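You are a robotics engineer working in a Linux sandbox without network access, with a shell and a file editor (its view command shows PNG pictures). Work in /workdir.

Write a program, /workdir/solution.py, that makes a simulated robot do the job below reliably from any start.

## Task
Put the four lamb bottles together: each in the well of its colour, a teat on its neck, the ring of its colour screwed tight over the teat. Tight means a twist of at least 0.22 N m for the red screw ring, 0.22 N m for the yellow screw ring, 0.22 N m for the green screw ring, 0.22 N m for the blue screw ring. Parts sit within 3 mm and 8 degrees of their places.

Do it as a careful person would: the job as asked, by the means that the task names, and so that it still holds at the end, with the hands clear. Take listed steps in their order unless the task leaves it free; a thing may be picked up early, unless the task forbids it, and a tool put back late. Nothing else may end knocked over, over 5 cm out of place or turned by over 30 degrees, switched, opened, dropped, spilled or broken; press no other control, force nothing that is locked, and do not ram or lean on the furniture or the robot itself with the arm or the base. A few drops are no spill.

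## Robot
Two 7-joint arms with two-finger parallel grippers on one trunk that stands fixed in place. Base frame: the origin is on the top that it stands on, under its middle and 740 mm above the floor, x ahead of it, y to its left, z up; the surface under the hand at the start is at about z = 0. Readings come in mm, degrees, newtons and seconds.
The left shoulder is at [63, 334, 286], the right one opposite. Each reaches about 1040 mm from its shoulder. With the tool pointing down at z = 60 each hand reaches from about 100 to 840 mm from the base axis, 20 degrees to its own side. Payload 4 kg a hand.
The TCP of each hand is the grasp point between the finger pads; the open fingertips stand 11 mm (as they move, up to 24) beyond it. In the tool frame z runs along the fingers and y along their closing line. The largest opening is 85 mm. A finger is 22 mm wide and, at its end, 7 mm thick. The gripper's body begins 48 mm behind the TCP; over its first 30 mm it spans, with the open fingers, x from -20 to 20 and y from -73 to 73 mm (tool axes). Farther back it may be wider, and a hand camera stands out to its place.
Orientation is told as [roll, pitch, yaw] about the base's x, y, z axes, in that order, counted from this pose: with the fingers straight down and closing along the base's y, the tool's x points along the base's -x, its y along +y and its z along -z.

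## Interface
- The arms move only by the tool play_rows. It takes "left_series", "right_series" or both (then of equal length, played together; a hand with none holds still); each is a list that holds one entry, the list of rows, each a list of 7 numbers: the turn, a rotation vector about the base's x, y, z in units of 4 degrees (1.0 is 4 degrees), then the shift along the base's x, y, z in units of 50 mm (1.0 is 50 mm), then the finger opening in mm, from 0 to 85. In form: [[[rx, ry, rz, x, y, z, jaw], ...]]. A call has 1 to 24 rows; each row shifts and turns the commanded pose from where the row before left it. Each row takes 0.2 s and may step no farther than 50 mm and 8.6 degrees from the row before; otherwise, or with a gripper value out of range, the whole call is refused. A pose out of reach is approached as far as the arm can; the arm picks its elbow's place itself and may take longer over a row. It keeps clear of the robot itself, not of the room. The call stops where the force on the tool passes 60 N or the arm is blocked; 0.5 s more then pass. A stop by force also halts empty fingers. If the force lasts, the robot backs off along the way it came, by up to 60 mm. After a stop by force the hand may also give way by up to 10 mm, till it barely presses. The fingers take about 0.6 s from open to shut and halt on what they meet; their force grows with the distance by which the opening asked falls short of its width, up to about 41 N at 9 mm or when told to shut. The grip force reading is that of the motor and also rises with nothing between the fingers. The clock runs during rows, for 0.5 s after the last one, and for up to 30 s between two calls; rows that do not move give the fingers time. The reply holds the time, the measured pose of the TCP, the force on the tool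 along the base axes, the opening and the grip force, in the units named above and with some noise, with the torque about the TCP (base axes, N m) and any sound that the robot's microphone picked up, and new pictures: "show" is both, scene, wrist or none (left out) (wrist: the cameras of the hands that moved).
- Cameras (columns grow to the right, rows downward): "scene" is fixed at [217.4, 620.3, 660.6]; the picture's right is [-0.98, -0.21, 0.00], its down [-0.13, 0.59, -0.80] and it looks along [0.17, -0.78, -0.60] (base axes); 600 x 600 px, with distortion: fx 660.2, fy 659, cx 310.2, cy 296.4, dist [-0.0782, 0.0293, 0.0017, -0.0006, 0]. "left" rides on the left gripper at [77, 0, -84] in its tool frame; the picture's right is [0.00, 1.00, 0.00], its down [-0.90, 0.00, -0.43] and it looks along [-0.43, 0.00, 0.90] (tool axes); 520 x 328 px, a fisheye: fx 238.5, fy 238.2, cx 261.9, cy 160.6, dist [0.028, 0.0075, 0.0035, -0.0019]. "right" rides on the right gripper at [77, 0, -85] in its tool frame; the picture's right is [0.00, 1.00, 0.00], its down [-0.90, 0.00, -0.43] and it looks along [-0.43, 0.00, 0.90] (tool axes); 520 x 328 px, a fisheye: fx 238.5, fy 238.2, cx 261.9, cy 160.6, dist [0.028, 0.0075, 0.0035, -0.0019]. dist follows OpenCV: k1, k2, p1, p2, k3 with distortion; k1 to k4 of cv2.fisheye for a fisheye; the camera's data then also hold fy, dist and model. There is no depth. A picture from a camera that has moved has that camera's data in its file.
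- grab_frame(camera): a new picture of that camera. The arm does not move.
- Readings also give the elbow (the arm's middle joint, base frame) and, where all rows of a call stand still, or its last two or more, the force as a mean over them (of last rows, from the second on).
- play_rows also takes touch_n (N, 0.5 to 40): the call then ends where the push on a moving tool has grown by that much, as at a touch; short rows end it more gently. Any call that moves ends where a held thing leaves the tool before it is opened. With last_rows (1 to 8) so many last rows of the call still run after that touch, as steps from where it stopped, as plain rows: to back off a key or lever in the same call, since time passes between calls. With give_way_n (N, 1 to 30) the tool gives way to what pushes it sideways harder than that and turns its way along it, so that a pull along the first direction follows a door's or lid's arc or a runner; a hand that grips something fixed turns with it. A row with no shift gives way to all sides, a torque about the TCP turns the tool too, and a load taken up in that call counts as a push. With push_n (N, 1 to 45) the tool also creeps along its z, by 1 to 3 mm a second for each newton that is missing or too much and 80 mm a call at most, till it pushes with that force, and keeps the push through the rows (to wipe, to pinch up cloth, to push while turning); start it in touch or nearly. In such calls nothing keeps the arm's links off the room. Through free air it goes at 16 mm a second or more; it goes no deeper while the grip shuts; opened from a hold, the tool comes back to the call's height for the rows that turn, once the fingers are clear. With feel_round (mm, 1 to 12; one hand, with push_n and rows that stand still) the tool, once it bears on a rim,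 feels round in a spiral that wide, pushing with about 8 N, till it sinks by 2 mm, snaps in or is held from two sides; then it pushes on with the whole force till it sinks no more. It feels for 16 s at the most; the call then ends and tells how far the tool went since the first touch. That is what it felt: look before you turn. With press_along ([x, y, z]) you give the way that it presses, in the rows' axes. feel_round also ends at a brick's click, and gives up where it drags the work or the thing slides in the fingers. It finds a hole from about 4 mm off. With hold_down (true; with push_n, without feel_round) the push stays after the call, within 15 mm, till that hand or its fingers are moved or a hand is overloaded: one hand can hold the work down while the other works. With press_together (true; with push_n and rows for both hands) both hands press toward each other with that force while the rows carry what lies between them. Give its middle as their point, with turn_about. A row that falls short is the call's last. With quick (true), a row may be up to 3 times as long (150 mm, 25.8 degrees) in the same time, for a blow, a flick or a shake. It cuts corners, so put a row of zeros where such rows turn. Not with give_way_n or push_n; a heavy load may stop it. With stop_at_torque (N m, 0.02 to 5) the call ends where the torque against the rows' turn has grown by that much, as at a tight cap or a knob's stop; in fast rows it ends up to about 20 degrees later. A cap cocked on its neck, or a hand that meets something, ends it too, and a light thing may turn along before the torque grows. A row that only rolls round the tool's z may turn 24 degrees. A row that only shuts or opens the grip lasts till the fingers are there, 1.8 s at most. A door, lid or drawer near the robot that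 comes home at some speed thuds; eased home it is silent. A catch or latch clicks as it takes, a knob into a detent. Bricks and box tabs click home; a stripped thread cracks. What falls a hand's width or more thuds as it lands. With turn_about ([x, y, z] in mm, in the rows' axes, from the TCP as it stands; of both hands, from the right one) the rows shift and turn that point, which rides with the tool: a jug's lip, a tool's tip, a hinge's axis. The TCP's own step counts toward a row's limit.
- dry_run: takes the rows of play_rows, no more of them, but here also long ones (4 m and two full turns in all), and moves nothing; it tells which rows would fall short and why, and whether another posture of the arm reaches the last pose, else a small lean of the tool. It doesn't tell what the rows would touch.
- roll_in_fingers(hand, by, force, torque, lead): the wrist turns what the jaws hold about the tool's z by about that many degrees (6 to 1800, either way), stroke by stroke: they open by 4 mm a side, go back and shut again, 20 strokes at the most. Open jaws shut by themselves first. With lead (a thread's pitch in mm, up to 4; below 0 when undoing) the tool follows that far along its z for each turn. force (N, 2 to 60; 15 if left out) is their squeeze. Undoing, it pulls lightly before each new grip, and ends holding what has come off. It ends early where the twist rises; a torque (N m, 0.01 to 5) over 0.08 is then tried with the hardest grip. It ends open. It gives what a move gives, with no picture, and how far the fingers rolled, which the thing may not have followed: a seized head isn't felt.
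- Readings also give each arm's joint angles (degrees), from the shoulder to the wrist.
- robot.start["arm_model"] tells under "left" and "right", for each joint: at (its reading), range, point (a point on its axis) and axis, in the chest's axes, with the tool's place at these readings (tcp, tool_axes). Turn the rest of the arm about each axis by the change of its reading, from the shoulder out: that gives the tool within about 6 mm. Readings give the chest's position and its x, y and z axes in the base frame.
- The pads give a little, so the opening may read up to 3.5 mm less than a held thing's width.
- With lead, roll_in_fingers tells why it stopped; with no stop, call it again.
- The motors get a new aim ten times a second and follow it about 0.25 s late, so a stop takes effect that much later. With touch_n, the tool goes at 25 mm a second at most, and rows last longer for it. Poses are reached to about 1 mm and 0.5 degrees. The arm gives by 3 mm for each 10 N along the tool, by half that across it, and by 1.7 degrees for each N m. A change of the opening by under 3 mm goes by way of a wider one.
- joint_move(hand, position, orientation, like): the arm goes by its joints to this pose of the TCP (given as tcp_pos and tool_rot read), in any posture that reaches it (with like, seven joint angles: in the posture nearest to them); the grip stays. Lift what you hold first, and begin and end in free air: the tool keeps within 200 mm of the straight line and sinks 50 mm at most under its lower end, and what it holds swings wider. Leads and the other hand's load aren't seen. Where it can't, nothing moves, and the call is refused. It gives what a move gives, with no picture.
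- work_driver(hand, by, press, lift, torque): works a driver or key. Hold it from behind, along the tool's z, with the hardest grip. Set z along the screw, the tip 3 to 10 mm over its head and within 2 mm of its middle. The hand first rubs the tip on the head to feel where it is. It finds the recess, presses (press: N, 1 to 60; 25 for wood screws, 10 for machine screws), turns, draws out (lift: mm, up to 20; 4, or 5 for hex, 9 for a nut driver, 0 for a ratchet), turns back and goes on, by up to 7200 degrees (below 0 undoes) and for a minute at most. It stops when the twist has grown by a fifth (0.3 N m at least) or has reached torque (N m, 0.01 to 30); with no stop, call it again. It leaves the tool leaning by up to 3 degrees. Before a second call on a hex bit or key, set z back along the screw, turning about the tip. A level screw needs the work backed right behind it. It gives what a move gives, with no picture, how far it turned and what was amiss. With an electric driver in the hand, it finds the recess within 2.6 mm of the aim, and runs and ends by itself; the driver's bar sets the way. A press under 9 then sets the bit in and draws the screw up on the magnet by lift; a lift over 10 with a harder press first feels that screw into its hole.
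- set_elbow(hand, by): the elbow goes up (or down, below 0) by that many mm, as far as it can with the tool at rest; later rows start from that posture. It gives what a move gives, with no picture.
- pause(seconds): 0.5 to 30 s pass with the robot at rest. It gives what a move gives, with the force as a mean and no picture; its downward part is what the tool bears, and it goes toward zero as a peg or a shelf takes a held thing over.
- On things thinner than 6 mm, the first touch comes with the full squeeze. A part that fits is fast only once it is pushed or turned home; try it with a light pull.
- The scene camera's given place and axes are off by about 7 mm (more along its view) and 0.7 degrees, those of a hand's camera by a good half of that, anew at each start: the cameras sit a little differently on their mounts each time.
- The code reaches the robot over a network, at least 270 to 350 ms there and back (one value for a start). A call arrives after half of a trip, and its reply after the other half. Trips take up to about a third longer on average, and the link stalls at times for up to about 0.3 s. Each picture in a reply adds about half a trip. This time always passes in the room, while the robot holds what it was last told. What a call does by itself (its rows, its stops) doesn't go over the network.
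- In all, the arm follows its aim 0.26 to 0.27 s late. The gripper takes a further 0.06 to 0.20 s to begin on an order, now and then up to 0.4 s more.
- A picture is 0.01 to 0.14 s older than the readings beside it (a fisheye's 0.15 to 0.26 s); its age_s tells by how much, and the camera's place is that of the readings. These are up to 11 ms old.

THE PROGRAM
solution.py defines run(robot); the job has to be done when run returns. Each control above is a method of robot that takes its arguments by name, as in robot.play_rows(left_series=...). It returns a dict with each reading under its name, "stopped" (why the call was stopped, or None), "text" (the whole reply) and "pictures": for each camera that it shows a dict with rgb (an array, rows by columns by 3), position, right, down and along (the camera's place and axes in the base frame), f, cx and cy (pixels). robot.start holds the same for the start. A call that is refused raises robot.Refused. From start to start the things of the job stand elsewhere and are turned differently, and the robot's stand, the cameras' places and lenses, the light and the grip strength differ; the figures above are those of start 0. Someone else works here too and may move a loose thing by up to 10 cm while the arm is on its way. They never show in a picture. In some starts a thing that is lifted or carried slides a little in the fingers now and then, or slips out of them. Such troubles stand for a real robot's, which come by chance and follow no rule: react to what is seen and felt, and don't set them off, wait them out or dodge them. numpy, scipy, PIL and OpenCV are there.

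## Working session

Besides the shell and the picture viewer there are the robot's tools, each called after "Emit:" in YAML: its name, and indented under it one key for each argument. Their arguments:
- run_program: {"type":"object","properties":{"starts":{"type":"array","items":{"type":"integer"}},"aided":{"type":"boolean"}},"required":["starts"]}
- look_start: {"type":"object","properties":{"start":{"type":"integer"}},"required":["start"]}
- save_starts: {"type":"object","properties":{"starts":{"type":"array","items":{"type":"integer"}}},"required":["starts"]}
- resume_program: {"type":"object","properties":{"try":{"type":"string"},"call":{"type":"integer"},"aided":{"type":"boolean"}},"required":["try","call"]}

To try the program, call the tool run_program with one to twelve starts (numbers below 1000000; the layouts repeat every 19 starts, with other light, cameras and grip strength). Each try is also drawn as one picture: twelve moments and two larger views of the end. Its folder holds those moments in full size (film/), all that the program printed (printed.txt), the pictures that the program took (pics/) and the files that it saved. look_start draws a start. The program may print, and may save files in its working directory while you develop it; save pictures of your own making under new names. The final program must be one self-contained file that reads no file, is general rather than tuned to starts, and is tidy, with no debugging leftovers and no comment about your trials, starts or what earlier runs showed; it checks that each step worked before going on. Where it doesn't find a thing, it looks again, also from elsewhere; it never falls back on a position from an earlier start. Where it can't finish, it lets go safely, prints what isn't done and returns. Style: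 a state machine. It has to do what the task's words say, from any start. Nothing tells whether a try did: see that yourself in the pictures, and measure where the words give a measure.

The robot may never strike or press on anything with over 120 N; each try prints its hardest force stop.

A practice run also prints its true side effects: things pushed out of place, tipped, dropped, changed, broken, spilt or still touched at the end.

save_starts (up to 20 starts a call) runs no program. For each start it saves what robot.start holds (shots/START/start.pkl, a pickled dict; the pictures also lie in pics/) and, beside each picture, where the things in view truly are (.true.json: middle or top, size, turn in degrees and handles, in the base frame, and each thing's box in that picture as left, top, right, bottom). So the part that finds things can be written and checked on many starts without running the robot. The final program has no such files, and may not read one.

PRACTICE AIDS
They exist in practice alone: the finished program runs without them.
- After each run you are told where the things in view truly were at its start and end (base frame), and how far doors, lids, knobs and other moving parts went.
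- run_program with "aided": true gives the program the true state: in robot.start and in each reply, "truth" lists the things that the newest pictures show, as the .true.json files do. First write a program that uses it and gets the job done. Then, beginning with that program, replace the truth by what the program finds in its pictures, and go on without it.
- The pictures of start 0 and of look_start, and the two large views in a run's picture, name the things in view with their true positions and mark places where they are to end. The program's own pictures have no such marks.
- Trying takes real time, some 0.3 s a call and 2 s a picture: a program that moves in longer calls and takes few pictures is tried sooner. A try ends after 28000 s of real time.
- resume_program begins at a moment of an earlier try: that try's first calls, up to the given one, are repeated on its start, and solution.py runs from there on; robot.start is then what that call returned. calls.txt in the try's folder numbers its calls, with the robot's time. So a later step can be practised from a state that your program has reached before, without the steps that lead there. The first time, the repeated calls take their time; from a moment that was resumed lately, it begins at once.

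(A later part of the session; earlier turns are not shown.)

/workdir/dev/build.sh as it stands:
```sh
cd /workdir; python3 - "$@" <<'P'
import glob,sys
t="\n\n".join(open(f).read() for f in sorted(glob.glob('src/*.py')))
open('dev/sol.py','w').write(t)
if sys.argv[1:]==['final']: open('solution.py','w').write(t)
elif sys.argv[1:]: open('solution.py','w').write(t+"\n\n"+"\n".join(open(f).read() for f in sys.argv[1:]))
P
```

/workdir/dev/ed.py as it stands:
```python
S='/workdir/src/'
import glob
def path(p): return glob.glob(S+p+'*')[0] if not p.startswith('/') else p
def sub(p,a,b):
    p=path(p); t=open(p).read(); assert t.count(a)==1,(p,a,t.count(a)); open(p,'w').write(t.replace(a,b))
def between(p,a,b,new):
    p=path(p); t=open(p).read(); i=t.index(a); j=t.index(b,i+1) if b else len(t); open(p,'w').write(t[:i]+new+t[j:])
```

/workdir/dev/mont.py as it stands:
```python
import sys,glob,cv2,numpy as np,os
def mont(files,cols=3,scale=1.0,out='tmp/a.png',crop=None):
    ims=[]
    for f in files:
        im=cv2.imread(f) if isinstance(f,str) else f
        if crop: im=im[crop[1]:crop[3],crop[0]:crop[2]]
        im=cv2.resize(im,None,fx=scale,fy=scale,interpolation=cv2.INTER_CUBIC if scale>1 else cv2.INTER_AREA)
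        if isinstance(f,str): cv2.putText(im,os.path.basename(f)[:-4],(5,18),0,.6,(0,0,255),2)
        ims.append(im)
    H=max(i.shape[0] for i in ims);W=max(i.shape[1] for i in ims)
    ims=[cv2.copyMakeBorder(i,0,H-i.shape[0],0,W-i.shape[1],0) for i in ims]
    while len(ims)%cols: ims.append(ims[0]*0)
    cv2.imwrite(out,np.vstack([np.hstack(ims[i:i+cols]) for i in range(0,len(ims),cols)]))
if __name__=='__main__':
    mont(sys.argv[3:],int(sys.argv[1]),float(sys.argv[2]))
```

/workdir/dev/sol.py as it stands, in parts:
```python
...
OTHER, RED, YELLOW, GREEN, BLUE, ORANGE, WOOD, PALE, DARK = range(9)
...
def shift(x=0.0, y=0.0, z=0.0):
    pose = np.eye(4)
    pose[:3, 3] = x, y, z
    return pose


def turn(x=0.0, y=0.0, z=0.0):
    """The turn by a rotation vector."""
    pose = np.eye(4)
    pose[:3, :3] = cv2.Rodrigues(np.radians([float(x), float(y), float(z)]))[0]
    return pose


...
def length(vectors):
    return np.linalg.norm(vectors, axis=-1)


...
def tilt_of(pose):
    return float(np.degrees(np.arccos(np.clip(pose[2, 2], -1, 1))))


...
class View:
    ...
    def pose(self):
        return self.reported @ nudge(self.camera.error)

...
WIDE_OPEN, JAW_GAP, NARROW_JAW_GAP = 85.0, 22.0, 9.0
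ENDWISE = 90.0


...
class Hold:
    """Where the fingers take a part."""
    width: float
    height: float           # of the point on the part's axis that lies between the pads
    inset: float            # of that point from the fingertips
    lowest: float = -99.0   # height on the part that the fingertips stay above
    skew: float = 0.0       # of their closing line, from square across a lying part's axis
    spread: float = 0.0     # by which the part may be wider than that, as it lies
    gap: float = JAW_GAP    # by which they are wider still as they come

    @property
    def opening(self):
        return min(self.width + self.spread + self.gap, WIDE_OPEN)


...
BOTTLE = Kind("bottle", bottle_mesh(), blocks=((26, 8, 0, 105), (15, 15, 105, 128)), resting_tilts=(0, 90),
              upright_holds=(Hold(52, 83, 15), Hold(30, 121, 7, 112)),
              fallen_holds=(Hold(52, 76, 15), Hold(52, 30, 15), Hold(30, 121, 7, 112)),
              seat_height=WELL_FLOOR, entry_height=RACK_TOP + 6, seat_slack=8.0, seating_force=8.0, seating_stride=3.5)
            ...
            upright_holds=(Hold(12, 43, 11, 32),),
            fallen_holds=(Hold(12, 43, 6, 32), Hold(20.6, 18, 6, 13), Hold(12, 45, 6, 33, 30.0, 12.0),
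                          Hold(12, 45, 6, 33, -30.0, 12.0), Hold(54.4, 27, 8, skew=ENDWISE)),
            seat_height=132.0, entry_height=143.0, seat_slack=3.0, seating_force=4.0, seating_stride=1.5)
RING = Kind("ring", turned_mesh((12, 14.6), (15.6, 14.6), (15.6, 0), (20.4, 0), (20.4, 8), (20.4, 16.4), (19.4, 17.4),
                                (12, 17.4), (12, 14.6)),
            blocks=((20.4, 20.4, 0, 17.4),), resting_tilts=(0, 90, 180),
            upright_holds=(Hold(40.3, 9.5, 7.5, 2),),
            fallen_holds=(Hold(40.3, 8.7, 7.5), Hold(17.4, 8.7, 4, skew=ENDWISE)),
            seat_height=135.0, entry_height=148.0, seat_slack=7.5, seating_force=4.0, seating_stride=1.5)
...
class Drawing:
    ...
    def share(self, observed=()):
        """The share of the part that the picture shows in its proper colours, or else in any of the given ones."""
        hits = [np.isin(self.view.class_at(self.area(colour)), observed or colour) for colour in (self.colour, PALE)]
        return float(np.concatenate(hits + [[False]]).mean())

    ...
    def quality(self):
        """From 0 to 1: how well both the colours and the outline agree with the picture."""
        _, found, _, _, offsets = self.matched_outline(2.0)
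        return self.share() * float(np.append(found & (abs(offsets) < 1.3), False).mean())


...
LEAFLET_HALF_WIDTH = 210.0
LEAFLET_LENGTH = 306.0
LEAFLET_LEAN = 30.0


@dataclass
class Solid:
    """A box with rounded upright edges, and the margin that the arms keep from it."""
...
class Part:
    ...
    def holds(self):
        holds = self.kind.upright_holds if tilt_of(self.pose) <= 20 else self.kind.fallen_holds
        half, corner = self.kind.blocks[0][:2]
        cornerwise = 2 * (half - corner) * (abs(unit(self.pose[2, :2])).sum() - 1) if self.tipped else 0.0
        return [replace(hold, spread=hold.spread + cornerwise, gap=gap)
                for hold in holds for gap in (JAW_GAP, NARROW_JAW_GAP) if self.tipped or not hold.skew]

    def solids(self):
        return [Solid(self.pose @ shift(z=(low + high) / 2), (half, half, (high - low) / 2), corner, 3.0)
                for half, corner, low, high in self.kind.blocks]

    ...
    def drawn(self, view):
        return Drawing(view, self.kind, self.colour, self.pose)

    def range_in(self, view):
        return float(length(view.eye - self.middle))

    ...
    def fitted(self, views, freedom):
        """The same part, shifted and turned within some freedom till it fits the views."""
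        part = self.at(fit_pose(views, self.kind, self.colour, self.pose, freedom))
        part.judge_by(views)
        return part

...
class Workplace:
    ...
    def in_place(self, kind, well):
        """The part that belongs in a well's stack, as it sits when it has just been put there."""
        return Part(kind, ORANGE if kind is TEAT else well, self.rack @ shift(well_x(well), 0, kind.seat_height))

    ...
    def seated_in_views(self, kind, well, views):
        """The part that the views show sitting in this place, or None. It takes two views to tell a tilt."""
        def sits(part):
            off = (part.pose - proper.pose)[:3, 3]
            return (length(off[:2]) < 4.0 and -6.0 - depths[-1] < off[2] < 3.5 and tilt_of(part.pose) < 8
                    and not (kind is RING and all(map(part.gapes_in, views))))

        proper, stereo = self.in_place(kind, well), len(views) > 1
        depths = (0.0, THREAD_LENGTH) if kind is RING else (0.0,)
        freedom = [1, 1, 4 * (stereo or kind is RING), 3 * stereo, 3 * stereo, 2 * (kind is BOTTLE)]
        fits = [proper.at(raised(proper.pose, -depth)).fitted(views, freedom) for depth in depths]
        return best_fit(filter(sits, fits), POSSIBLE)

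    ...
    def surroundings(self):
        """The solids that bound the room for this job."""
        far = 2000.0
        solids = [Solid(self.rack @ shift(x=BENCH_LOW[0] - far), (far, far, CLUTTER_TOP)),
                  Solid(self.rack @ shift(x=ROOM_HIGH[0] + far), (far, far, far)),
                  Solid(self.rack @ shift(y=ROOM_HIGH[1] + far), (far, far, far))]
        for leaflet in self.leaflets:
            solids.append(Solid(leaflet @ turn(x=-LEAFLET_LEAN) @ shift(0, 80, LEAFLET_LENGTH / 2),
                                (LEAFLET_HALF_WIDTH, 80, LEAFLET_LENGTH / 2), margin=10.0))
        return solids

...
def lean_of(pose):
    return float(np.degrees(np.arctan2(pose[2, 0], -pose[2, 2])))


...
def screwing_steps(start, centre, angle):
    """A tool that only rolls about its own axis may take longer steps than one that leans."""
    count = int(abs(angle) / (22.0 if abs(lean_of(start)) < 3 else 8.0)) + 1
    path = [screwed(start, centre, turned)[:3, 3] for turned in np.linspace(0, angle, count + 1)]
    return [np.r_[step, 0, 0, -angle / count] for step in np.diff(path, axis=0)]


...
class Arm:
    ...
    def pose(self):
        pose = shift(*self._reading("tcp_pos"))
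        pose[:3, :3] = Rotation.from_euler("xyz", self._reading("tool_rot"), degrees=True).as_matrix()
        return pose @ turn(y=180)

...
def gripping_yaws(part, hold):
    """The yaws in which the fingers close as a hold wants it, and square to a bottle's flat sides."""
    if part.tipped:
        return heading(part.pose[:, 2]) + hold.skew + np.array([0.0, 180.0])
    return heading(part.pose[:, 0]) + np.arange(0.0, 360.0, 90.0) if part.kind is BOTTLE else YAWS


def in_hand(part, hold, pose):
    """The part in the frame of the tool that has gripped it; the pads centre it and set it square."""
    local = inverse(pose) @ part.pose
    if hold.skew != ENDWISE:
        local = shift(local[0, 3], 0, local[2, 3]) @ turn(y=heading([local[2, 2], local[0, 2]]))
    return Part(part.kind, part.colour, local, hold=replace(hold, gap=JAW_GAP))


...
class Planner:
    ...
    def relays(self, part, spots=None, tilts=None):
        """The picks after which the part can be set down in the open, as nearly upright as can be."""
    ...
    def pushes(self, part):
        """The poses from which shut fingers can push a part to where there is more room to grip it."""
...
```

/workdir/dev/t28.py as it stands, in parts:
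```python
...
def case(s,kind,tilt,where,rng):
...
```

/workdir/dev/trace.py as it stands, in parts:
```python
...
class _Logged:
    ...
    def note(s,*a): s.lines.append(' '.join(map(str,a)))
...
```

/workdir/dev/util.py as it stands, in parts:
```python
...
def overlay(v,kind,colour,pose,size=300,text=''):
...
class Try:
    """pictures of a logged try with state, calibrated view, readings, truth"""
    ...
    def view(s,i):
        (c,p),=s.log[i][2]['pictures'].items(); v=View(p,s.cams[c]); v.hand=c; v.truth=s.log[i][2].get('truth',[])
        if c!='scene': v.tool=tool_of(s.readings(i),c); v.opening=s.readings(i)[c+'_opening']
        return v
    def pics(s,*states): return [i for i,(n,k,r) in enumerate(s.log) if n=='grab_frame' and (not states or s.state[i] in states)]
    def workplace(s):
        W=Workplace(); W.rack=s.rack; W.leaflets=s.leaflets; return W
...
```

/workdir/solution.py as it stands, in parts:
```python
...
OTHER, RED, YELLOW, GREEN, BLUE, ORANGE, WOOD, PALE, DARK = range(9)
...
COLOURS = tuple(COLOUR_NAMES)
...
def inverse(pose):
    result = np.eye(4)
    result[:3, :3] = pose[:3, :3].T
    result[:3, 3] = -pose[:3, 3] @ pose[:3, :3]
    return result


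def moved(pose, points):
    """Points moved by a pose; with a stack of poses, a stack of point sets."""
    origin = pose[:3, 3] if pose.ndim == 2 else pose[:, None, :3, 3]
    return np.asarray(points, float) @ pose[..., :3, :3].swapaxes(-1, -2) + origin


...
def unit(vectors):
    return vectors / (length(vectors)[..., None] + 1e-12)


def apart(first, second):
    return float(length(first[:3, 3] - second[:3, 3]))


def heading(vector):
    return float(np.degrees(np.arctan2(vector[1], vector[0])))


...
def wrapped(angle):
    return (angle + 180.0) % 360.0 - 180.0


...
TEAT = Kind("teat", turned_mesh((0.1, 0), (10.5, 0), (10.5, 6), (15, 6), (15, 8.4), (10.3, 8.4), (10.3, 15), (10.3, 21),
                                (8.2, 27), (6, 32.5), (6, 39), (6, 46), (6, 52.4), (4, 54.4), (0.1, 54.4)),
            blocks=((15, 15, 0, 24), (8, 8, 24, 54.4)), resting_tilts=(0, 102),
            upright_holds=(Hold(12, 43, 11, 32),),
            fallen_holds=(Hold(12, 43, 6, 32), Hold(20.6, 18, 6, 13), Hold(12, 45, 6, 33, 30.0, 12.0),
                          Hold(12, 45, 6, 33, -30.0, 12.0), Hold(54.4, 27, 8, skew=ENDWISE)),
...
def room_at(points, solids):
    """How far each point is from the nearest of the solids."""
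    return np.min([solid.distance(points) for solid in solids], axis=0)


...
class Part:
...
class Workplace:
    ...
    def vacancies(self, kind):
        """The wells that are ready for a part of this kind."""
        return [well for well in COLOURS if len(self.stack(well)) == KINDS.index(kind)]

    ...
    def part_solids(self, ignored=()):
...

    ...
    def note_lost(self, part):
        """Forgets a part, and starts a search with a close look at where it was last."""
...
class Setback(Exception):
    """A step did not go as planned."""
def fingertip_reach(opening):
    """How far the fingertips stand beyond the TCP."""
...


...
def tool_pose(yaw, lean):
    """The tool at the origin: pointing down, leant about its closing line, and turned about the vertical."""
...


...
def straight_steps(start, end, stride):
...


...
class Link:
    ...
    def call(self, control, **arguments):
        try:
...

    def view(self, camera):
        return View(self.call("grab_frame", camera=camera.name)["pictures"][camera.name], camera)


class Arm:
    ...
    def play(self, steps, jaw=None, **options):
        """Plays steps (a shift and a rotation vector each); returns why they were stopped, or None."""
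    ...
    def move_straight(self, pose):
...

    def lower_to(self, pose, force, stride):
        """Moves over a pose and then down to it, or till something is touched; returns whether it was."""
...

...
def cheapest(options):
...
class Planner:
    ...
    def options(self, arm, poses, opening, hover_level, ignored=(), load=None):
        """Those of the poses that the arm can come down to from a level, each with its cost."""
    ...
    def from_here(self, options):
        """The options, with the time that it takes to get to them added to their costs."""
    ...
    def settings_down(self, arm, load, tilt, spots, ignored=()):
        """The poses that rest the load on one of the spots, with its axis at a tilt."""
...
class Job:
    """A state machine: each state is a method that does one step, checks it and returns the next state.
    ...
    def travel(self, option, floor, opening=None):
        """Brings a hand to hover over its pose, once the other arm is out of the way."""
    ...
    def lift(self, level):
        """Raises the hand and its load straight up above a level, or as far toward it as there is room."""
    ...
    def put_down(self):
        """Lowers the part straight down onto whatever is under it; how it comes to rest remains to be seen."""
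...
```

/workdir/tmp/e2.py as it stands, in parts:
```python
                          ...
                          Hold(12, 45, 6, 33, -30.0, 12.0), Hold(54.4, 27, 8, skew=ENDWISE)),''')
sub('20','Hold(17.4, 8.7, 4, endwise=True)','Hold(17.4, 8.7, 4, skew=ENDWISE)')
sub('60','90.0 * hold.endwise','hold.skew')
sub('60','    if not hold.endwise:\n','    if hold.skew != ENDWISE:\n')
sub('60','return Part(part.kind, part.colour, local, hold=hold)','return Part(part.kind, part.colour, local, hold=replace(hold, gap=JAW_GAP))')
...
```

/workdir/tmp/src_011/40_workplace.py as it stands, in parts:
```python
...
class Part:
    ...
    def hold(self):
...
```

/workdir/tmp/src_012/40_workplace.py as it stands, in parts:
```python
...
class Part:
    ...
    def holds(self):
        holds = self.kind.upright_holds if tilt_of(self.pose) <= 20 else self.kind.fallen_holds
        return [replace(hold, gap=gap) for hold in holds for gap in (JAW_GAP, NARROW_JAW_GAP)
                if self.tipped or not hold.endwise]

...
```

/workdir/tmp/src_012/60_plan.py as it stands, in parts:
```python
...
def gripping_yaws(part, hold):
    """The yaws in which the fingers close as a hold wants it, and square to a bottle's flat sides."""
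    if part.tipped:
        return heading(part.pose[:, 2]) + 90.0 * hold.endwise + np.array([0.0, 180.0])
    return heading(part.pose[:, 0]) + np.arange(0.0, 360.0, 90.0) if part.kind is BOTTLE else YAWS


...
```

```bash
cd /workdir && python3 - <<'P'
import sys; sys.path.insert(0,'dev')
from ed import *
sub('50','''    """A tool that only rolls about its own axis may take longer steps than one that leans."""
    count = int(abs(angle) / (22.0 if abs(lean_of(start)) < 3 else 8.0)) + 1
''','''    """A tool that only rolls about its own axis may take longer steps than one that leans or goes round."""
    only_rolls = abs(lean_of(start)) < 3 and length(start[:2, 3] - centre[:2]) < 4
    count = int(abs(angle) / (22.0 if only_rolls else 8.0)) + 1
''')
sub('40','''        for leaflet in self.leaflets:
            solids.append(Solid(leaflet @ turn(x=-LEAFLET_LEAN) @ shift(0, 80, LEAFLET_LENGTH / 2),
                                (LEAFLET_HALF_WIDTH, 80, LEAFLET_LENGTH / 2), margin=10.0))
''','''        for leaflet, (low, margin) in itertools.product(self.leaflets, LEAFLET_MARGINS):
            solids.append(Solid(leaflet @ turn(x=-LEAFLET_LEAN) @ shift(0, 80, (LEAFLET_LENGTH + low) / 2),
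                                (LEAFLET_HALF_WIDTH, 80, (LEAFLET_LENGTH - low) / 2), margin=margin))
''')
sub('40','''LEAFLET_LEAN = 30.0
''','''LEAFLET_LEAN = 30.0
LEAFLET_MARGINS = ((0.0, 1.0), (90.0, 10.0))    # from how far up each holds: the fingertips may feel along its foot
''')
P
sh dev/build.sh; cat dev/trace.py | cut -c1-220 | head -40; timeout 500 python3 dev/t28.py 1 0 2 4 6 8 10 12 14 | head -5
```

```text
# ---- development tracing (not part of the final program) ----
import pickle as _pickle, time as _time, traceback as _tb
np.set_printoptions(precision=1,suppress=True,linewidth=250)
class _Logged:
    def __init__(s,robot):
        s._r=robot; s.Refused=robot.Refused; s.start=robot.start; s.log=[('start',{},s._pack(robot.start))]; s.lines=[]; s.t0=_time.time(); s.clock=0
    def _pack(s,r):
        r=dict(r); r['pictures']={c:{**p,'rgb':cv2.imencode('.png',np.asarray(p['rgb']))[1].tobytes()} for c,p in r.get('pictures',{}).items()}; return r
    def note(s,*a): s.lines.append(' '.join(map(str,a)))
    def __getattr__(s,name):
        def f(**k):
            t=_time.time()
            try: r=getattr(s._r,name)(**k)
            except s.Refused as e:
                s.log.append((name,k,str(e))); s.note('   REFUSED',name,e,k.get('position'),k.get('orientation')); raise
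            s.log.append((name,k,s._pack(r))); s.clock=r.get('clock',s.clock)
            h=k.get('hand') or ('left' if 'left_series' in k else 'right' if 'right_series' in k else None)
            ex={a:b for a,b in r.items() if not a.startswith(('left_','right_','chest','clock','pictures','left joints allow','right joints allow','text','truth')) and b}
            if h: s.note('   %d'%(len(s.log)-1),name[:5],h[0],{a:round(b,2) for a,b in k.items() if isinstance(b,float)} or '','t',r['clock'],'rt %.1f'%(_time.time()-t),*[np.array(r[h+'_'+a]) for a in('tcp_pos','tool_rot
            else: s.note('   %d'%(len(s.log)-1),name,*k.values(),'rt %.1f'%(_time.time()-t),ex or '')
            return r
        return f
def _pp(p): return 'None' if p is None else '%s %s tilt %d q %.2f'%(p.name,p.middle,tilt_of(p.pose),p.quality)
def _instrument(job,note):
    last=[[]]
    def wrap(name):
        f=getattr(job,name)
        def g():
            note('STATE',name,_pp(job.part) if name in('approach','grip') else [(c.colour,c.point.round().tolist()) for c in job.workplace.clues] if name=='examine' else '', (job.option.hold.width,job.option.hold.gap,rou
            t=_time.process_time()
            try: r=f()
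            except Setback as e: note('  SETBACK',e); raise
            finally:
                if _time.process_time()-t>4: note('  cpu %.1f'%(_time.process_time()-t))
                now=list(job.workplace.loose); same=lambda a,b:a.name==b.name and length(a.middle-b.middle)<12 and abs(tilt_of(a.pose)-tilt_of(b.pose))<10
                new=[p for p in now if not any(same(p,o) for o in last[0])]; gone=[o for o in last[0] if not any(same(p,o) for p in now)]; last[0]=now
                if new: note('  loose+','; '.join(map(_pp,new)))
                if gone and name!='grip': note('  loose-','; '.join(map(_pp,gone)))
            if name=='survey':
                note('  rack',job.workplace.rack[:2,3],heading(job.workplace.rack[:,0]),[a.camera.error.round(2).tolist() for a in job.arms],[np.r_[l[:2,3],heading(l[:,0])] for l in job.workplace.leaflets])
('leaflet', 'bottle', 90) [8, 0, 0]
('leaflet', 'ring', 0) [8, 0, 0]
('leaflet', 'ring', 90) [8, 0, 0]
('leaflet', 'ring', 180) [8, 0, 0]
('leaflet', 'teat', 102) [8, 0, 0]
```

```bash
cd /workdir && cat > dev/wedge.py <<'P'
# ---- development: lays parts against the leaflet, to practise the recovery (not part of the final program) ----
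MOST_SETBACKS=22; _left=Counter({TEAT:2}); _rng=np.random.default_rng(); _carry=Job.carry; _choose=Job.choose
def _shove(self,arm,a,b,force):
    P=self.planner; o=cheapest(P.from_here(P.options(arm,[shift(*a)@tool_pose(heading(b-a)+y,0)@shift(z=-fingertip_reach(0)) for y in (90,270,0,180)],0.,100.)))
    if o is None: return
    self.travel(o,70,0.); arm.lower_to(o.pose,4.,5.); arm.play(straight_steps(arm.pose,shift(*b-a)@o.pose,3.),touch_n=force); arm.move_straight(shift(*unit(a-b)*8)@arm.pose); self.lift(120)
def _true(self,kind,near):
    r=self.link.call('grab_frame',camera=self.arm.hand); T=[t for t in r['truth'] if t['name'].endswith(kind.name)]
    return min(T,key=lambda t:length(np.array(t['centre'])-near),default=None)
def _wedging_carry(self):
    arm,W,P=self.arm,self.workplace,self.planner; kind=arm.load.kind
    if _left[kind]<=0 or len(W.vacancies(kind))!=2*_left[kind]: return _carry(self)
    L=min(W.leaflets,key=lambda l:apart(l,W.rack)); xs=np.arange(-150,151,30.); _rng.shuffle(xs)
    for x in xs:
        spot=moved(L,[x,-45,0])
        if room_at(spot,W.part_solids())<75: continue
        o=cheapest(P.from_here(P.settings_down(arm,arm.load,0,[spot])))
        if o: break
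    else: return _carry(self)
    _left[kind]-=1; self.travel(o,70); self.put_down(); s=_rng.choice([-1,1])
    _shove(self,arm,moved(L,[x-s*30,-45,40]),moved(L,[x+s*25,-45,40]),5.)
    t=_true(self,kind,spot)
    if t:
        c=moved(inverse(L),t['centre']); _shove(self,arm,moved(L,[c[0]-s*6,c[1]-42,3]),moved(L,[c[0]-s*6,-22,3]),2.5); t=_true(self,kind,spot)
    if t:
        m='WEDGE %s tilt %d yaw %d'%(moved(inverse(L),t['centre']).round(),t['tilt'],wrapped(t['yaw']-heading(L[:,0]))); print(m); self.link.robot.note('  DROP',m)
    W.note_lost(Part(kind,ORANGE,shift(*spot))); raise Setback('wedged')
def _short(self):
    return self.finish if all((TEAT,w) in self.workplace.seated for w in COLOURS) else _choose(self)
Job.carry=_wedging_carry; Job.choose=_short
def _quiet(self,trouble): self.setbacks+=1
Job.note_setback=_quiet
_print=print
def print(*a):
    if 'teat is not' in str(a[0]) or 'one at' not in str(a[0]): _print(*a,end='; ')
P
sh dev/build.sh dev/trace.py dev/wedge.py
```

```text
(no output)
```

Emit:
run_program:
  starts: [65,21,26,33,35,30]
  aided: true

```text
start 65: the program ran to its end; ended at 638 s after 272 calls; force stops 0; side effects: none; picture: runs/027_start65/film.png
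truly, at the start (base frame, mm): red bottle middle [294.0, 253.0, 64.0], turned -112.0 degrees; rubber teat middle [439.0, -176.0, 27.0], turned 19.0 degrees; yellow bottle middle [91.0, 209.0, 64.0], turned 70.0 degrees; rubber teat middle [466.0, -257.0, 27.0], turned 163.0 degrees; green bottle middle [349.0, 59.0, 64.0], turned 68.0 degrees; rubber teat middle [124.0, -72.0, 27.0], turned 157.0 degrees; blue bottle middle [114.0, 8.0, 64.0], turned 50.0 degrees; rubber teat middle [106.0, -154.0, 27.0], turned -171.0 degrees; red screw ring middle [279.0, -367.0, 9.0], turned 121.0 degrees; yellow screw ring middle [124.0, -220.0, 9.0], turned 44.0 degrees; green screw ring middle [368.0, -38.0, 9.0], turned 25.0 degrees; blue screw ring middle [374.0, -430.0, 9.0], turned 68.0 degrees; bottle leaflet middle [623.0, -160.0, 133.0], turned -91.0 degrees; scrap tray middle [370.0, 410.0, 15.0], turned -90.0 degrees
truly, at the end (base frame, mm): red bottle middle [264.0, 28.0, 74.0], turned -90.0 degrees; rubber teat middle [264.0, 28.0, 159.0], turned -26.0 degrees; yellow bottle middle [265.0, -60.0, 74.0], turned -90.0 degrees; rubber teat middle [264.0, -148.0, 159.0], turned -150.0 degrees; green bottle middle [264.0, -149.0, 74.0], turned 90.0 degrees; rubber teat middle [264.0, -61.0, 159.0], turned 111.0 degrees; blue bottle middle [264.0, -237.0, 74.0], turned 1.0 degrees; rubber teat middle [264.0, -236.0, 159.0], turned 77.0 degrees; red screw ring middle [279.0, -367.0, 9.0], turned 121.0 degrees; yellow screw ring middle [124.0, -220.0, 9.0], turned 44.0 degrees; green screw ring middle [368.0, -38.0, 9.0], turned 25.0 degrees; blue screw ring middle [374.0, -430.0, 9.0], turned 68.0 degrees; new cartridge middle [265.0, 525.0, 40.0], turned -90.0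 degrees
WEDGE [ 11. -29.  11.] tilt 102 yaw 87; WEDGE [-75. -32.  11.] tilt 102 yaw -97; sim 637 s, real 502 s, calls 273, setbacks 4;

start 21: the program ran to its end; ended at 597 s after 263 calls; force stops 0; side effects: none; picture: runs/027_start21/film.png
truly, at the start (base frame, mm): red bottle middle [224.0, -37.0, 64.0], turned -31.0 degrees; rubber teat middle [430.0, -476.0, 27.0], turned 1.0 degrees; yellow bottle middle [381.0, 29.0, 64.0], turned -134.0 degrees; rubber teat middle [341.0, -510.0, 27.0], turned -154.0 degrees; green bottle middle [438.0, -96.0, 64.0], turned 15.0 degrees; rubber teat middle [95.0, -455.0, 27.0], turned 148.0 degrees; blue bottle middle [232.0, 52.0, 64.0], turned 38.0 degrees; rubber teat middle [395.0, -292.0, 27.0], turned 161.0 degrees; red screw ring middle [86.0, -610.0, 9.0], turned 90.0 degrees; yellow screw ring middle [235.0, -628.0, 9.0], turned 36.0 degrees; green screw ring middle [369.0, -631.0, 9.0], turned -111.0 degrees; blue screw ring middle [96.0, -746.0, 9.0], turned -152.0 degrees; bottle leaflet middle [611.0, -331.0, 133.0], turned -86.0 degrees; scrap tray middle [370.0, 210.0, 15.0], turned -90.0 degrees
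truly, at the end (base frame, mm): red bottle middle [266.0, -174.0, 74.0], turned -90.0 degrees; rubber teat middle [266.0, -439.0, 159.0], turned 17.0 degrees; yellow bottle middle [264.0, -262.0, 74.0], turned 180.0 degrees; rubber teat middle [264.0, -351.0, 159.0], turned -105.0 degrees; green bottle middle [264.0, -350.0, 74.0], turned 0.0 degrees; blue bottle middle [265.0, -438.0, 74.0], turned -90.0 degrees; rubber teat middle [265.0, -174.0, 159.0], turned -168.0 degrees; red screw ring middle [86.0, -610.0, 9.0], turned 90.0 degrees; yellow screw ring middle [235.0, -628.0, 9.0], turned 36.0 degrees; green screw ring middle [369.0, -631.0, 9.0], turned -111.0 degrees; blue screw ring middle [96.0, -746.0, 9.0], turned -152.0 degrees; red end cap middle [255.0, 640.0, 11.0], turned -90.0 degrees; steel screen middle [370.0, 645.0, 62.0], turned -90.0 degrees; blue filter bell middle [380.0, 765.0, 74.0], turned -90.0 degrees; new cartridge middle [265.0, 325.0, 40.0], turned -90.0 degrees
WEDGE [-49. -37.  11.] tilt 102 yaw -72; WEDGE [192. -49.  11.] tilt 102 yaw -63; sim 597 s, real 471 s, calls 264, setbacks 6;

start 26: the program ran to its end; ended at 765 s after 331 calls; force stops 0; side effects: none; picture: runs/027_start26/film.png
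truly, at the start (base frame, mm): red bottle middle [349.0, 195.0, 64.0], turned -97.0 degrees; rubber teat middle [444.0, -136.0, 27.0], turned -46.0 degrees; yellow bottle middle [143.0, 40.0, 64.0], turned 45.0 degrees; rubber teat middle [217.0, -344.0, 27.0], turned -137.0 degrees; green bottle middle [437.0, 262.0, 64.0], turned 80.0 degrees; rubber teat middle [358.0, -106.0, 27.0], turned 148.0 degrees; blue bottle middle [79.0, 212.0, 64.0], turned -134.0 degrees; rubber teat middle [132.0, -388.0, 27.0], turned 158.0 degrees; red screw ring middle [90.0, -186.0, 9.0], turned -8.0 degrees; yellow screw ring middle [171.0, -113.0, 9.0], turned 128.0 degrees; green screw ring middle [394.0, 61.0, 9.0], turned 156.0 degrees; blue screw ring middle [154.0, -226.0, 9.0], turned -77.0 degrees; bottle leaflet middle [617.0, -104.0, 133.0], turned -85.0 degrees; scrap tray middle [370.0, 460.0, 15.0], turned -90.0 degrees
truly, at the end (base frame, mm): red bottle middle [264.0, 77.0, 74.0], turned -90.0 degrees; rubber teat middle [263.0, 77.0, 159.0], turned 109.0 degrees; yellow bottle middle [265.0, -12.0, 74.0], turned 0.0 degrees; rubber teat middle [266.0, -186.0, 159.0], turned -152.0 degrees; green bottle middle [265.0, -99.0, 74.0], turned 2.0 degrees; rubber teat middle [265.0, -99.0, 159.0], turned 133.0 degrees; blue bottle middle [266.0, -186.0, 74.0], turned 90.0 degrees; rubber teat middle [265.0, -11.0, 159.0], turned 135.0 degrees; red screw ring middle [90.0, -186.0, 9.0], turned -8.0 degrees; yellow screw ring middle [171.0, -113.0, 9.0], turned 128.0 degrees; green screw ring middle [421.0, 66.0, 9.0], turned 158.0 degrees; blue screw ring middle [154.0, -226.0, 9.0], turned -77.0 degrees; new cartridge middle [265.0, 575.0, 40.0], turned -90.0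 degrees; clogged cartridge middle [400.0, 595.0, 40.0], turned -90.0 degrees; scrap tray middle [370.0, 460.0, 15.0], turned -90.0 degrees
WEDGE [139. -20.  11.] tilt 101 yaw -110; sim 764 s, real 588 s, calls 332, setbacks 12;

start 33: the program ran to its end; ended at 776 s after 326 calls; force stops 0; side effects: none; picture: runs/027_start33/film.png
truly, at the start (base frame, mm): red bottle middle [764.0, 503.0, 64.0], turned 154.0 degrees; rubber teat middle [206.0, 249.0, 27.0], turned -180.0 degrees; yellow bottle middle [535.0, 586.0, 64.0], turned 41.0 degrees; rubber teat middle [279.0, 445.0, 27.0], turned 20.0 degrees; green bottle middle [727.0, 588.0, 64.0], turned 92.0 degrees; rubber teat middle [387.0, 72.0, 27.0], turned 161.0 degrees; blue bottle middle [617.0, 790.0, 64.0], turned -157.0 degrees; rubber teat middle [564.0, 318.0, 27.0], turned -156.0 degrees; red screw ring middle [408.0, 188.0, 9.0], turned 27.0 degrees; yellow screw ring middle [406.0, -23.0, 9.0], turned 37.0 degrees; green screw ring middle [235.0, 135.0, 9.0], turned 87.0 degrees; blue screw ring middle [471.0, 238.0, 9.0], turned -44.0 degrees; bottle leaflet middle [671.0, 154.0, 133.0], turned -135.0 degrees
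truly, at the end (base frame, mm): red bottle middle [560.0, 468.0, 74.0], turned 135.0 degrees; rubber teat middle [560.0, 467.0, 159.0], turned -25.0 degrees; yellow bottle middle [499.0, 406.0, 74.0], turned 45.0 degrees; rubber teat middle [435.0, 343.0, 159.0], turned -24.0 degrees; green bottle middle [436.0, 344.0, 74.0], turned 135.0 degrees; rubber teat middle [374.0, 281.0, 159.0], turned 161.0 degrees; blue bottle middle [374.0, 282.0, 74.0], turned -134.0 degrees; rubber teat middle [499.0, 405.0, 159.0], turned 109.0 degrees; red screw ring middle [408.0, 188.0, 9.0], turned 27.0 degrees; yellow screw ring middle [406.0, -23.0, 9.0], turned 37.0 degrees; green screw ring middle [235.0, 135.0, 9.0], turned 87.0 degrees; blue screw ring middle [471.0, 238.0, 9.0], turned -44.0 degrees
WEDGE [-198.  -13.   11.] tilt 102 yaw 113; WEDGE [-73. -41.  11.] tilt 102 yaw 99; sim 775 s, real 596 s, calls 327, setbacks 9;

start 35: the program ran to its end; ended at 506 s after 232 calls; force stops 0; side effects: none; picture: runs/027_start35/film.png
truly, at the start (base frame, mm): red bottle middle [620.0, -282.0, 64.0], turned 145.0 degrees; rubber teat middle [99.0, -212.0, 27.0], turned 12.0 degrees; yellow bottle middle [391.0, -388.0, 64.0], turned 29.0 degrees; rubber teat middle [456.0, -129.0, 27.0], turned 112.0 degrees; green bottle middle [497.0, -559.0, 64.0], turned 0.0 degrees; rubber teat middle [391.0, -18.0, 27.0], turned -86.0 degrees; blue bottle middle [713.0, -512.0, 64.0], turned 110.0 degrees; rubber teat middle [279.0, -142.0, 27.0], turned 98.0 degrees; red screw ring middle [137.0, -269.0, 9.0], turned 67.0 degrees; yellow screw ring middle [204.0, -180.0, 9.0], turned -48.0 degrees; green screw ring middle [195.0, 28.0, 9.0],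 turned 40.0 degrees; blue screw ring middle [290.0, -322.0, 9.0], turned 17.0 degrees; bottle leaflet middle [260.0, -587.0, 133.0], turned 139.0 degrees
truly, at the end (base frame, mm): red bottle middle [539.0, -418.0, 74.0], turned 135.0 degrees; rubber teat middle [476.0, -357.0, 159.0], turned -78.0 degrees; yellow bottle middle [476.0, -357.0, 74.0], turned 45.0 degrees; rubber teat middle [540.0, -418.0, 159.0], turned 52.0 degrees; green bottle middle [415.0, -292.0, 74.0], turned -45.0 degrees; rubber teat middle [353.0, -231.0, 159.0], turned -131.0 degrees; blue bottle middle [352.0, -231.0, 74.0], turned 135.0 degrees; rubber teat middle [415.0, -293.0, 159.0], turned 83.0 degrees; red screw ring middle [137.0, -269.0, 9.0], turned 67.0 degrees; yellow screw ring middle [204.0, -180.0, 9.0], turned -48.0 degrees; green screw ring middle [195.0, 28.0, 9.0], turned 40.0 degrees; blue screw ring middle [210.0, -283.0, 9.0], turned 19.0 degrees; bottle leaflet middle [259.0, -588.0, 133.0], turned 139.0 degrees
WEDGE [-74. -15.  11.] tilt 102 yaw 52; WEDGE [ 90. -44.  27.] tilt 0 yaw 156; sim 506 s, real 400 s, calls 233, setbacks 3;

start 30: the program ran to its end; ended at 655 s after 276 calls; force stops 0; side effects: none; picture: runs/027_start30/film.png
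truly, at the start (base frame, mm): red bottle middle [103.0, 67.0, 64.0], turned 41.0 degrees; rubber teat middle [346.0, -209.0, 27.0], turned 159.0 degrees; yellow bottle middle [325.0, 86.0, 64.0], turned -98.0 degrees; rubber teat middle [243.0, -312.0, 27.0], turned -65.0 degrees; green bottle middle [264.0, 340.0, 64.0], turned 37.0 degrees; rubber teat middle [339.0, -39.0, 27.0], turned -92.0 degrees; blue bottle middle [288.0, 178.0, 64.0], turned 165.0 degrees; rubber teat middle [102.0, -128.0, 27.0], turned 85.0 degrees; red screw ring middle [72.0, -445.0, 9.0], turned 23.0 degrees; yellow screw ring middle [336.0, -101.0, 9.0], turned -125.0 degrees; green screw ring middle [359.0, -318.0, 9.0], turned -101.0 degrees; blue screw ring middle [-48.0, -247.0, 9.0], turned -102.0 degrees; bottle leaflet middle [502.0, 21.0, 133.0], turned -95.0 degrees
truly, at the end (base frame, mm): red bottle middle [216.0, 78.0, 74.0], turned 90.0 degrees; blue bottle middle [215.0, -186.0, 74.0], turned 90.0 degrees; rubber teat middle [216.0, 79.0, 159.0], turned -156.0 degrees; red screw ring middle [72.0, -445.0, 9.0], turned 23.0 degrees; yellow screw ring middle [336.0, -101.0, 9.0], turned -125.0 degrees; green screw ring middle [359.0, -318.0, 9.0], turned -101.0 degrees; blue screw ring middle [-48.0, -247.0, 9.0], turned -102.0 degrees; new cartridge middle [215.0, 575.0, 40.0], turned -90.0 degrees; clogged cartridge middle [350.0, 595.0, 40.0], turned -90.0 degrees; scrap tray middle [320.0, 460.0, 15.0], turned -90.0 degrees
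WEDGE [ 12. -49.  11.] tilt 102 yaw 126; WEDGE [-74. -16.  11.] tilt 102 yaw 76; sim 655 s, real 510 s, calls 277, setbacks 5;
```

```bash
cd /workdir && for s in 65 21 26 33 35 30; do echo $s $(grep -c "seated rubber teat" runs/027_start$s/trace.txt) $(grep SETBACK runs/027_start$s/trace.txt | cut -c11-70 | sort | uniq -c | tr -s ' ' | tr '\n' ';'); done; python3 dev/story.py 27 26 120 400 | sed 's/ q[0-9]*//g; s/| search //g; s/| examine \[([0-9], \[[-0-9, ]*\] //g; s/| TRUE<[^>]*> //g; s/| loose[^|]*//g; s/fell short: [^|]*/slip /g' | cut -c1-1500
```

```text
65 4 2 wedged;
21 4 1 the right hand fell short: stopped (right hand): the held th; 1 the rubber teat has slipped out of the fingers; 2 wedged;
26 4 1 the green bottle cannot be gripped as was planned; 1 the green bottle had no room for the fingers; 2 the green bottle is not where it was seen; 1 the left hand fell short: stopped (left hand): the held thin; 1 the left hand fell short: stopped in row 6 (left hand): the ; 1 the right hand fell short: stopped in row 4 (right hand): th; 1 the rubber teat has slipped out of the fingers; 1 wedged;
33 4 4 the rubber teat is not properly between the fingers; 2 wedged;
35 4 2 wedged;
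30 4 1 the rubber teat is not where it was seen; 2 wedged;
TRUE<green bottle [372, 93, 26] t90> | approach green bottle [513 256 64] t0 (52, 22, 0) | grip | seat | 155:SETBACK the left hand slip | approach green bottle [268 -92 64] t0 (52, 22, 0) | 167:SETBACK the green bottle is not where it was seen | approach green bottle [257 -97 64] t0 (52, 22, 0) | 180:SETBACK the green bottle is not where it was seen | approach teat [443 -134 27] t0 (12, 22, 0) | grip | 
211: | DROP WEDGE [139 -20 11] t101 yaw -110 | 211:SETBACK wedged | approach teat [219 -344 27] t0 (12, 22, 0) | grip | seat | seated teat  | 254:SETBACK the left hand slip | approach teat [362 -264 27] t0 (12, 22, 0) | grip | seat | seated teat  | approach teat [618 -540 27] t0 (12, 22, 0) | grip | 306:SETBACK the teat has slipped out of the fingers | approach teat [617 -541 27] t0 (12, 22, 0) | grip | seat | seated teat 
```

```bash
cd /workdir && python3 dev/story.py 27 26 150 200 | sed 's/| search //g' | cut -c1-1100; echo; python3 dev/story.py 27 33 100 260 | sed 's/| search //g; s/| examine \[([0-9], \[[-0-9, ]*\] //g; s/| loose[^|]*//g; s/the teat is not properly between the fingers/NPB/g' | cut -c1-1500; grep -B3 "SETBACK the rubber teat is not prop" runs/027_start33/trace.txt | grep play_ | sed 's/.*rt [0-9.]* //' | cut -c1-130
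```

```text
155:SETBACK the left hand fell short: stopped in row 6 (left hand): the held thing left the tool; the commanded pose is now the measured one | examine [(3, [266, -98, 60] | loose- teat [358 -105 27] t0 q91 | loose+ green bottle [268 -92 64] t0 q44 | approach green bottle [268 -92 64] t0 q44 (52, 22, 0) | 167:SETBACK the green bottle is not where it was seen | loose+ teat [358 -105 27] t0 q76 | loose- green bottle [268 -92 64] t0 q44 | examine [(3, [268, -93, 60] | loose+ green bottle [257 -97 64] t0 q47 | loose- teat [218 -344 27] t0 q95; yellow ring [170 -112 8] t0 q65 | approach green bottle [257 -97 64] t0 q47 (52, 22, 0) | 180:SETBACK the green bottle is not where it was seen | loose+ yellow ring [171 -113 8] t0 q80; teat [219 -344 27] t0 q71 | loose- green bottle [257 -97 64] t0 q47 | examine [(3, [258, -98, 60] | approach teat [443 -134 27] t0 q93 (12, 22, 0) | grip

TRUE<rubber teat [706, 389, 11] t102> | TRUE<rubber teat [731, 372, 11] t102> | 
114: | DROP WEDGE [-198 -13 11] t102 yaw 113 | 114:SETBACK wedged | approach teat [386 72 27] t0 q85 (12, 22, 0) | grip | seat | seated teat  | TRUE<rubber teat [618, 308, 11] t102> | TRUE<rubber teat [624, 303, 11] t102> | 
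177: | DROP WEDGE [-73 -41 11] t102 yaw 99 | 177:SETBACK wedged | approach teat [623 302 11] t101 q92 (12, 22, -38) | grip | set_down | TRUE<rubber teat [624, 303, 82] t102> | approach teat [648 627 27] t0 q91 (12, 22, 0) | grip | seat | seated teat  | 224:SETBACK NPB | TRUE<rubber teat [724, 365, 11] t102> | approach teat [723 363 11] t102 q61 (12, 22, -30) | grip | 237:SETBACK NPB | TRUE<rubber teat [725, 358, 11] t102> | approach teat [724 356 11] t101 q71 (12, 22, -46) | grip | 248:SETBACK NPB | TRUE<rubber teat [720, 357, 11] t102> | approach teat [718 355 11] t101 q82 (54, 22, 46) | grip
[733.3 398.7  28.4] [  0.3 -37.8 -77.9] [-0.3  0.3  0.2] Mz 0.0 o 45.6 0.2 q [-22  72  -1  45 -38  74 -66] 
[733.8 399.4  29.6] [  0.5 -37.8 -77.9] [0.3 1.1 3.9] Mz 0.01 o 0.0 28.6 q [-22  72  -1  45 -38  74 -66] 
[733.4 387.6  28.6] [  0.1 -30.  -95.5] [-0.3  0.  -0.1] Mz 0.0 o 46.4 0.1 q [-18  79  -3  24 -25  90 -65] 
[734.9 389.3  34.2] [  0.5 -29.9 -95.6] [0.6 1.9 5.7] Mz 0.01 o 0.0 29.5 q [-18  79  -3  24 -25  90 -65] 
[728.5 387.8  27.1] [ -0.3 -45.9 -78.9] [ 0.1 -0.6 -0.9] Mz 0.01 o 46.6 0.1 q [-24  76  -1  42 -44  79 -62] 
[728.4 387.7  27.2] [ -0.2 -45.9 -78.9] [0.6 0.9 0.2] Mz -0.01 o 0.0 31.5 q [-24  76  -1  42 -44  79 -62] 
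[652.1 654.6  29.5] [  0.2 -29.9 -70.1] [-0.5  0.7 -0.6] Mz -0.01 o 46.4 0.2 q [-41  77   1  28 -29  87 -64] 
[652.1 657.4  33.3] [  0.5 -29.8 -70.1] [-0.2  2.5  5.1] Mz 0.04 o 0.2 20.3 q [-41  77   1  27 -29  88 -64] 
```

```bash
cd /workdir && cat > dev/t29.py <<'P'
from util import *
res=Counter()
for f in sorted(glob.glob('runs/*/trace.txt')):
    if int(f[5:8])<12: continue
    L=open(f).read().split('STATE ')
    for b in L:
        m=re.match(r'grip (\w+) (\w+) \[.*?\] tilt (\d+)',b)
        if not m or int(m[3])<20: continue
        o=re.findall(r' o (\d+\.\d)',b)
        if o: res[m[2],int(round(int(m[3])/90)*90),round(float(o[0])/3)*3,'not properly' in b and 'MISS' or 'not free' in b and 'TOUCH' or 'ok']+=1
print(sorted(res.items()))
T=Try(27,26); W=T.workplace(); P=[i for i in T.pics('examine') if 155<i<200]; print(P)
for a,b in zip(P[::2],P[1::2]):
    vs=[T.view(a),T.view(b)]; pr=W.in_place(BOTTLE,GREEN); f=pr.fitted(vs,[1,1,4,3,3,2])
    print([round(pr.range_in(v)) for v in vs],(f.pose-pr.pose)[:3,3],round(tilt_of(f.pose),1),round(f.quality,2),[round(f.drawn(v).share(),2) for v in vs],[round(f.drawn(v).quality(),2) for v in vs],[(t['centre'],t['tilt']) for t in vs[0].truth if t['name']=='green bottle'])
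mont([overlay(T.view(i),BOTTLE,GREEN,pr.pose,230) for i in P],6)
P
python3 dev/t29.py
```

```text
[(('bottle', 0, 75, 'ok'), 1), (('bottle', 90, 51, 'ok'), 5), (('bottle', 90, 54, 'ok'), 3), (('bottle', 90, 75, 'TOUCH'), 1), (('bottle', 90, 75, 'ok'), 42), (('bottle', 90, 78, 'ok'), 1), (('bottle', 90, 84, 'ok'), 2), (('bottle', 180, 75, 'ok'), 4), (('ring', 90, 63, 'ok'), 11), (('ring', 180, 63, 'ok'), 21), (('teat', 0, 42, 'ok'), 1), (('teat', 90, 30, 'MISS'), 3), (('teat', 90, 30, 'ok'), 1), (('teat', 90, 33, 'MISS'), 1), (('teat', 90, 33, 'ok'), 33), (('teat', 90, 36, 'ok'), 6), (('teat', 90, 42, 'ok'), 66), (('teat', 90, 45, 'MISS'), 4), (('teat', 90, 45, 'ok'), 2), (('teat', 90, 48, 'MISS'), 1), (('teat', 90, 48, 'ok'), 1), (('teat', 90, 75, 'ok'), 3), (('teat', 90, 78, 'ok'), 11)]
[159, 162, 171, 173, 184, 186]
[234, 237] [-4.56 -0.37  0.19] 2.3 0.5 [0.77, 0.88] [0.49, 0.51] [([265.0, -99.0, 74.0], 0)]
[233, 239] [ 5.06  0.53 -1.42] 3.9 0.44 [0.76, 0.88] [0.31, 0.57] [([265.0, -99.0, 74.0], 0)]
[234, 236] [-0.42 -0.57 -0.56] 0.3 0.53 [0.81, 0.76] [0.6, 0.47] [([265.0, -99.0, 74.0], 0)]
```

View /workdir/tmp/a.png

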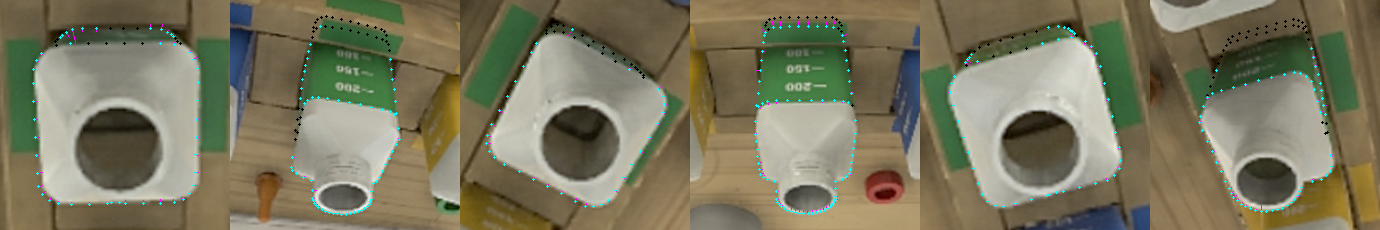

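```bash
cd /workdir && python3 - <<'P'
import sys; sys.path.insert(0,'dev')
from ed import *
sub('40','''        freedom = [1, 1, 4 * (stereo or kind is RING), 3 * stereo, 3 * stereo, 2 * (kind is BOTTLE)]
''','''        turns = (0, 0, 2) if kind is BOTTLE else (3 * stereo, 3 * stereo, 0)
        freedom = [1, 1, 4 * (stereo or kind is RING), *turns]
''')
P
sh dev/build.sh; cat > dev/t30.py <<'P'
from t28 import *
rng=np.random.default_rng(int(sys.argv[1])); res=Counter(); ALL=TEAT.fallen_holds; FEW=tuple(h for h in ALL if h.skew in (0,ENDWISE))
for s in map(int,sys.argv[2:]):
    for where in ('leaflet','rack','rack','rack'):
        W,P,q=case(s,TEAT,102,where,rng); r=[]
        for H in (FEW,ALL):
            object.__setattr__(TEAT,'fallen_holds',H); r.append('pick' if P.relays(q) else 'push' if P.pushes(q) else 'NONE')
            if r[0]=='pick': break
        res[(where,*r)]+=1
print(sorted(res.items()))
P
(timeout 550 python3 dev/t30.py 1 $(seq 0 2 18) &  timeout 550 python3 dev/t30.py 2 $(seq 1 2 18); wait); python3 - <<'P'
import sys; sys.path.insert(0,'dev')
from util import *
T=Try(27,26); W=T.workplace()
for a,b in ((159,162),(171,173),(184,186)):
    f=W.seated_in_views(BOTTLE,GREEN,[T.view(a),T.view(b)]); print(f and (f.middle,round(f.quality,2)))
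P
```

```text
[(('leaflet', 'NONE', 'NONE'), 1), (('leaflet', 'pick'), 8), (('rack', 'NONE', 'NONE'), 1), (('rack', 'pick'), 16), (('rack', 'push', 'pick'), 2), (('rack', 'push', 'push'), 8)]
[(('leaflet', 'pick'), 9), (('leaflet', 'push', 'push'), 1), (('rack', 'NONE', 'NONE'), 5), (('rack', 'pick'), 16), (('rack', 'push', 'pick'), 3), (('rack', 'push', 'push'), 6)]
(array([265.07, -98.57,  74.29]), 0.54)
(array([265.  , -99.1 ,  73.19]), 0.48)
(array([265.21, -98.55,  73.59]), 0.53)
```

```bash
cd /workdir && python3 - <<'P'
import sys; sys.path.insert(0,'dev')
from ed import *
sub('20','ENDWISE = 90.0\n','')
sub('20',"    skew: float = 0.0       # of their closing line, from square across a lying part's axis\n","    endwise: bool = False   # whether they close along a lying part's axis, and not across it\n")
sub('20','''Hold(20.6, 18, 6, 13), Hold(12, 45, 6, 33, 30.0, 12.0),
                          Hold(12, 45, 6, 33, -30.0, 12.0), Hold(54.4, 27, 8, skew=ENDWISE)),''','Hold(20.6, 18, 6, 13), Hold(54.4, 27, 8, endwise=True)),')
sub('20','Hold(17.4, 8.7, 4, skew=ENDWISE)','Hold(17.4, 8.7, 4, endwise=True)')
sub('40','or not hold.skew]','or not hold.endwise]')
sub('60','+ hold.skew + np.array','+ 90.0 * hold.endwise + np.array')
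sub('60','if hold.skew != ENDWISE:','if not hold.endwise:')
P
sh dev/build.sh; grep -n "skew\b\|ENDWISE" dev/sol.py | grep -v askew
cat > dev/t30.py <<'P'
from t28 import *
rng=np.random.default_rng(int(sys.argv[1])); res=Counter()
def how(P,q): return 'pick' if P.relays(q) else 'push' if P.pushes(q) else 'NONE'
for s in map(int,sys.argv[2:]):
    for where in ('leaflet','rack','rack','rack'):
        W,P,q=case(s,TEAT,102,where,rng)
        if how(P,q)=='NONE':
            near=round(room_at(q.points,[x for p in W.loose if p is not q for x in p.solids()]).min()); W.loose=[q]
            print(s,where,moved(inverse(W.rack),q.middle).round(),round(wrapped(heading(q.pose[:,2])-heading(W.rack[:,0]))),'nearest ring',near,'without rings',how(P,q))
P
(timeout 550 python3 dev/t30.py 1 $(seq 0 2 18) &  timeout 550 python3 dev/t30.py 2 $(seq 1 2 18); wait)
```

```text
191:        skew = k[[3, 2]]
192:        return (plane * (np.polyval([k[4], k[1], k[0], 1], square) + 2 * (plane @ skew)[..., None])
193:                + square * skew)
1 leaflet [  7. 196.  11.] 12 nearest ring 6 without rings pick
17 rack [-156.  -79.   11.] -104 nearest ring 170 without rings NONE
2 rack [  5. -68.  11.] 33 nearest ring 274 without rings NONE
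4 rack [-104.   65.   11.] 2 nearest ring 3 without rings pick
12 rack [-125.  -66.   11.] -3 nearest ring 201 without rings NONE
14 rack [65. 68. 11.] -32 nearest ring 15 without rings push
14 rack [48. 65. 11.] 1 nearest ring 15 without rings pick
```

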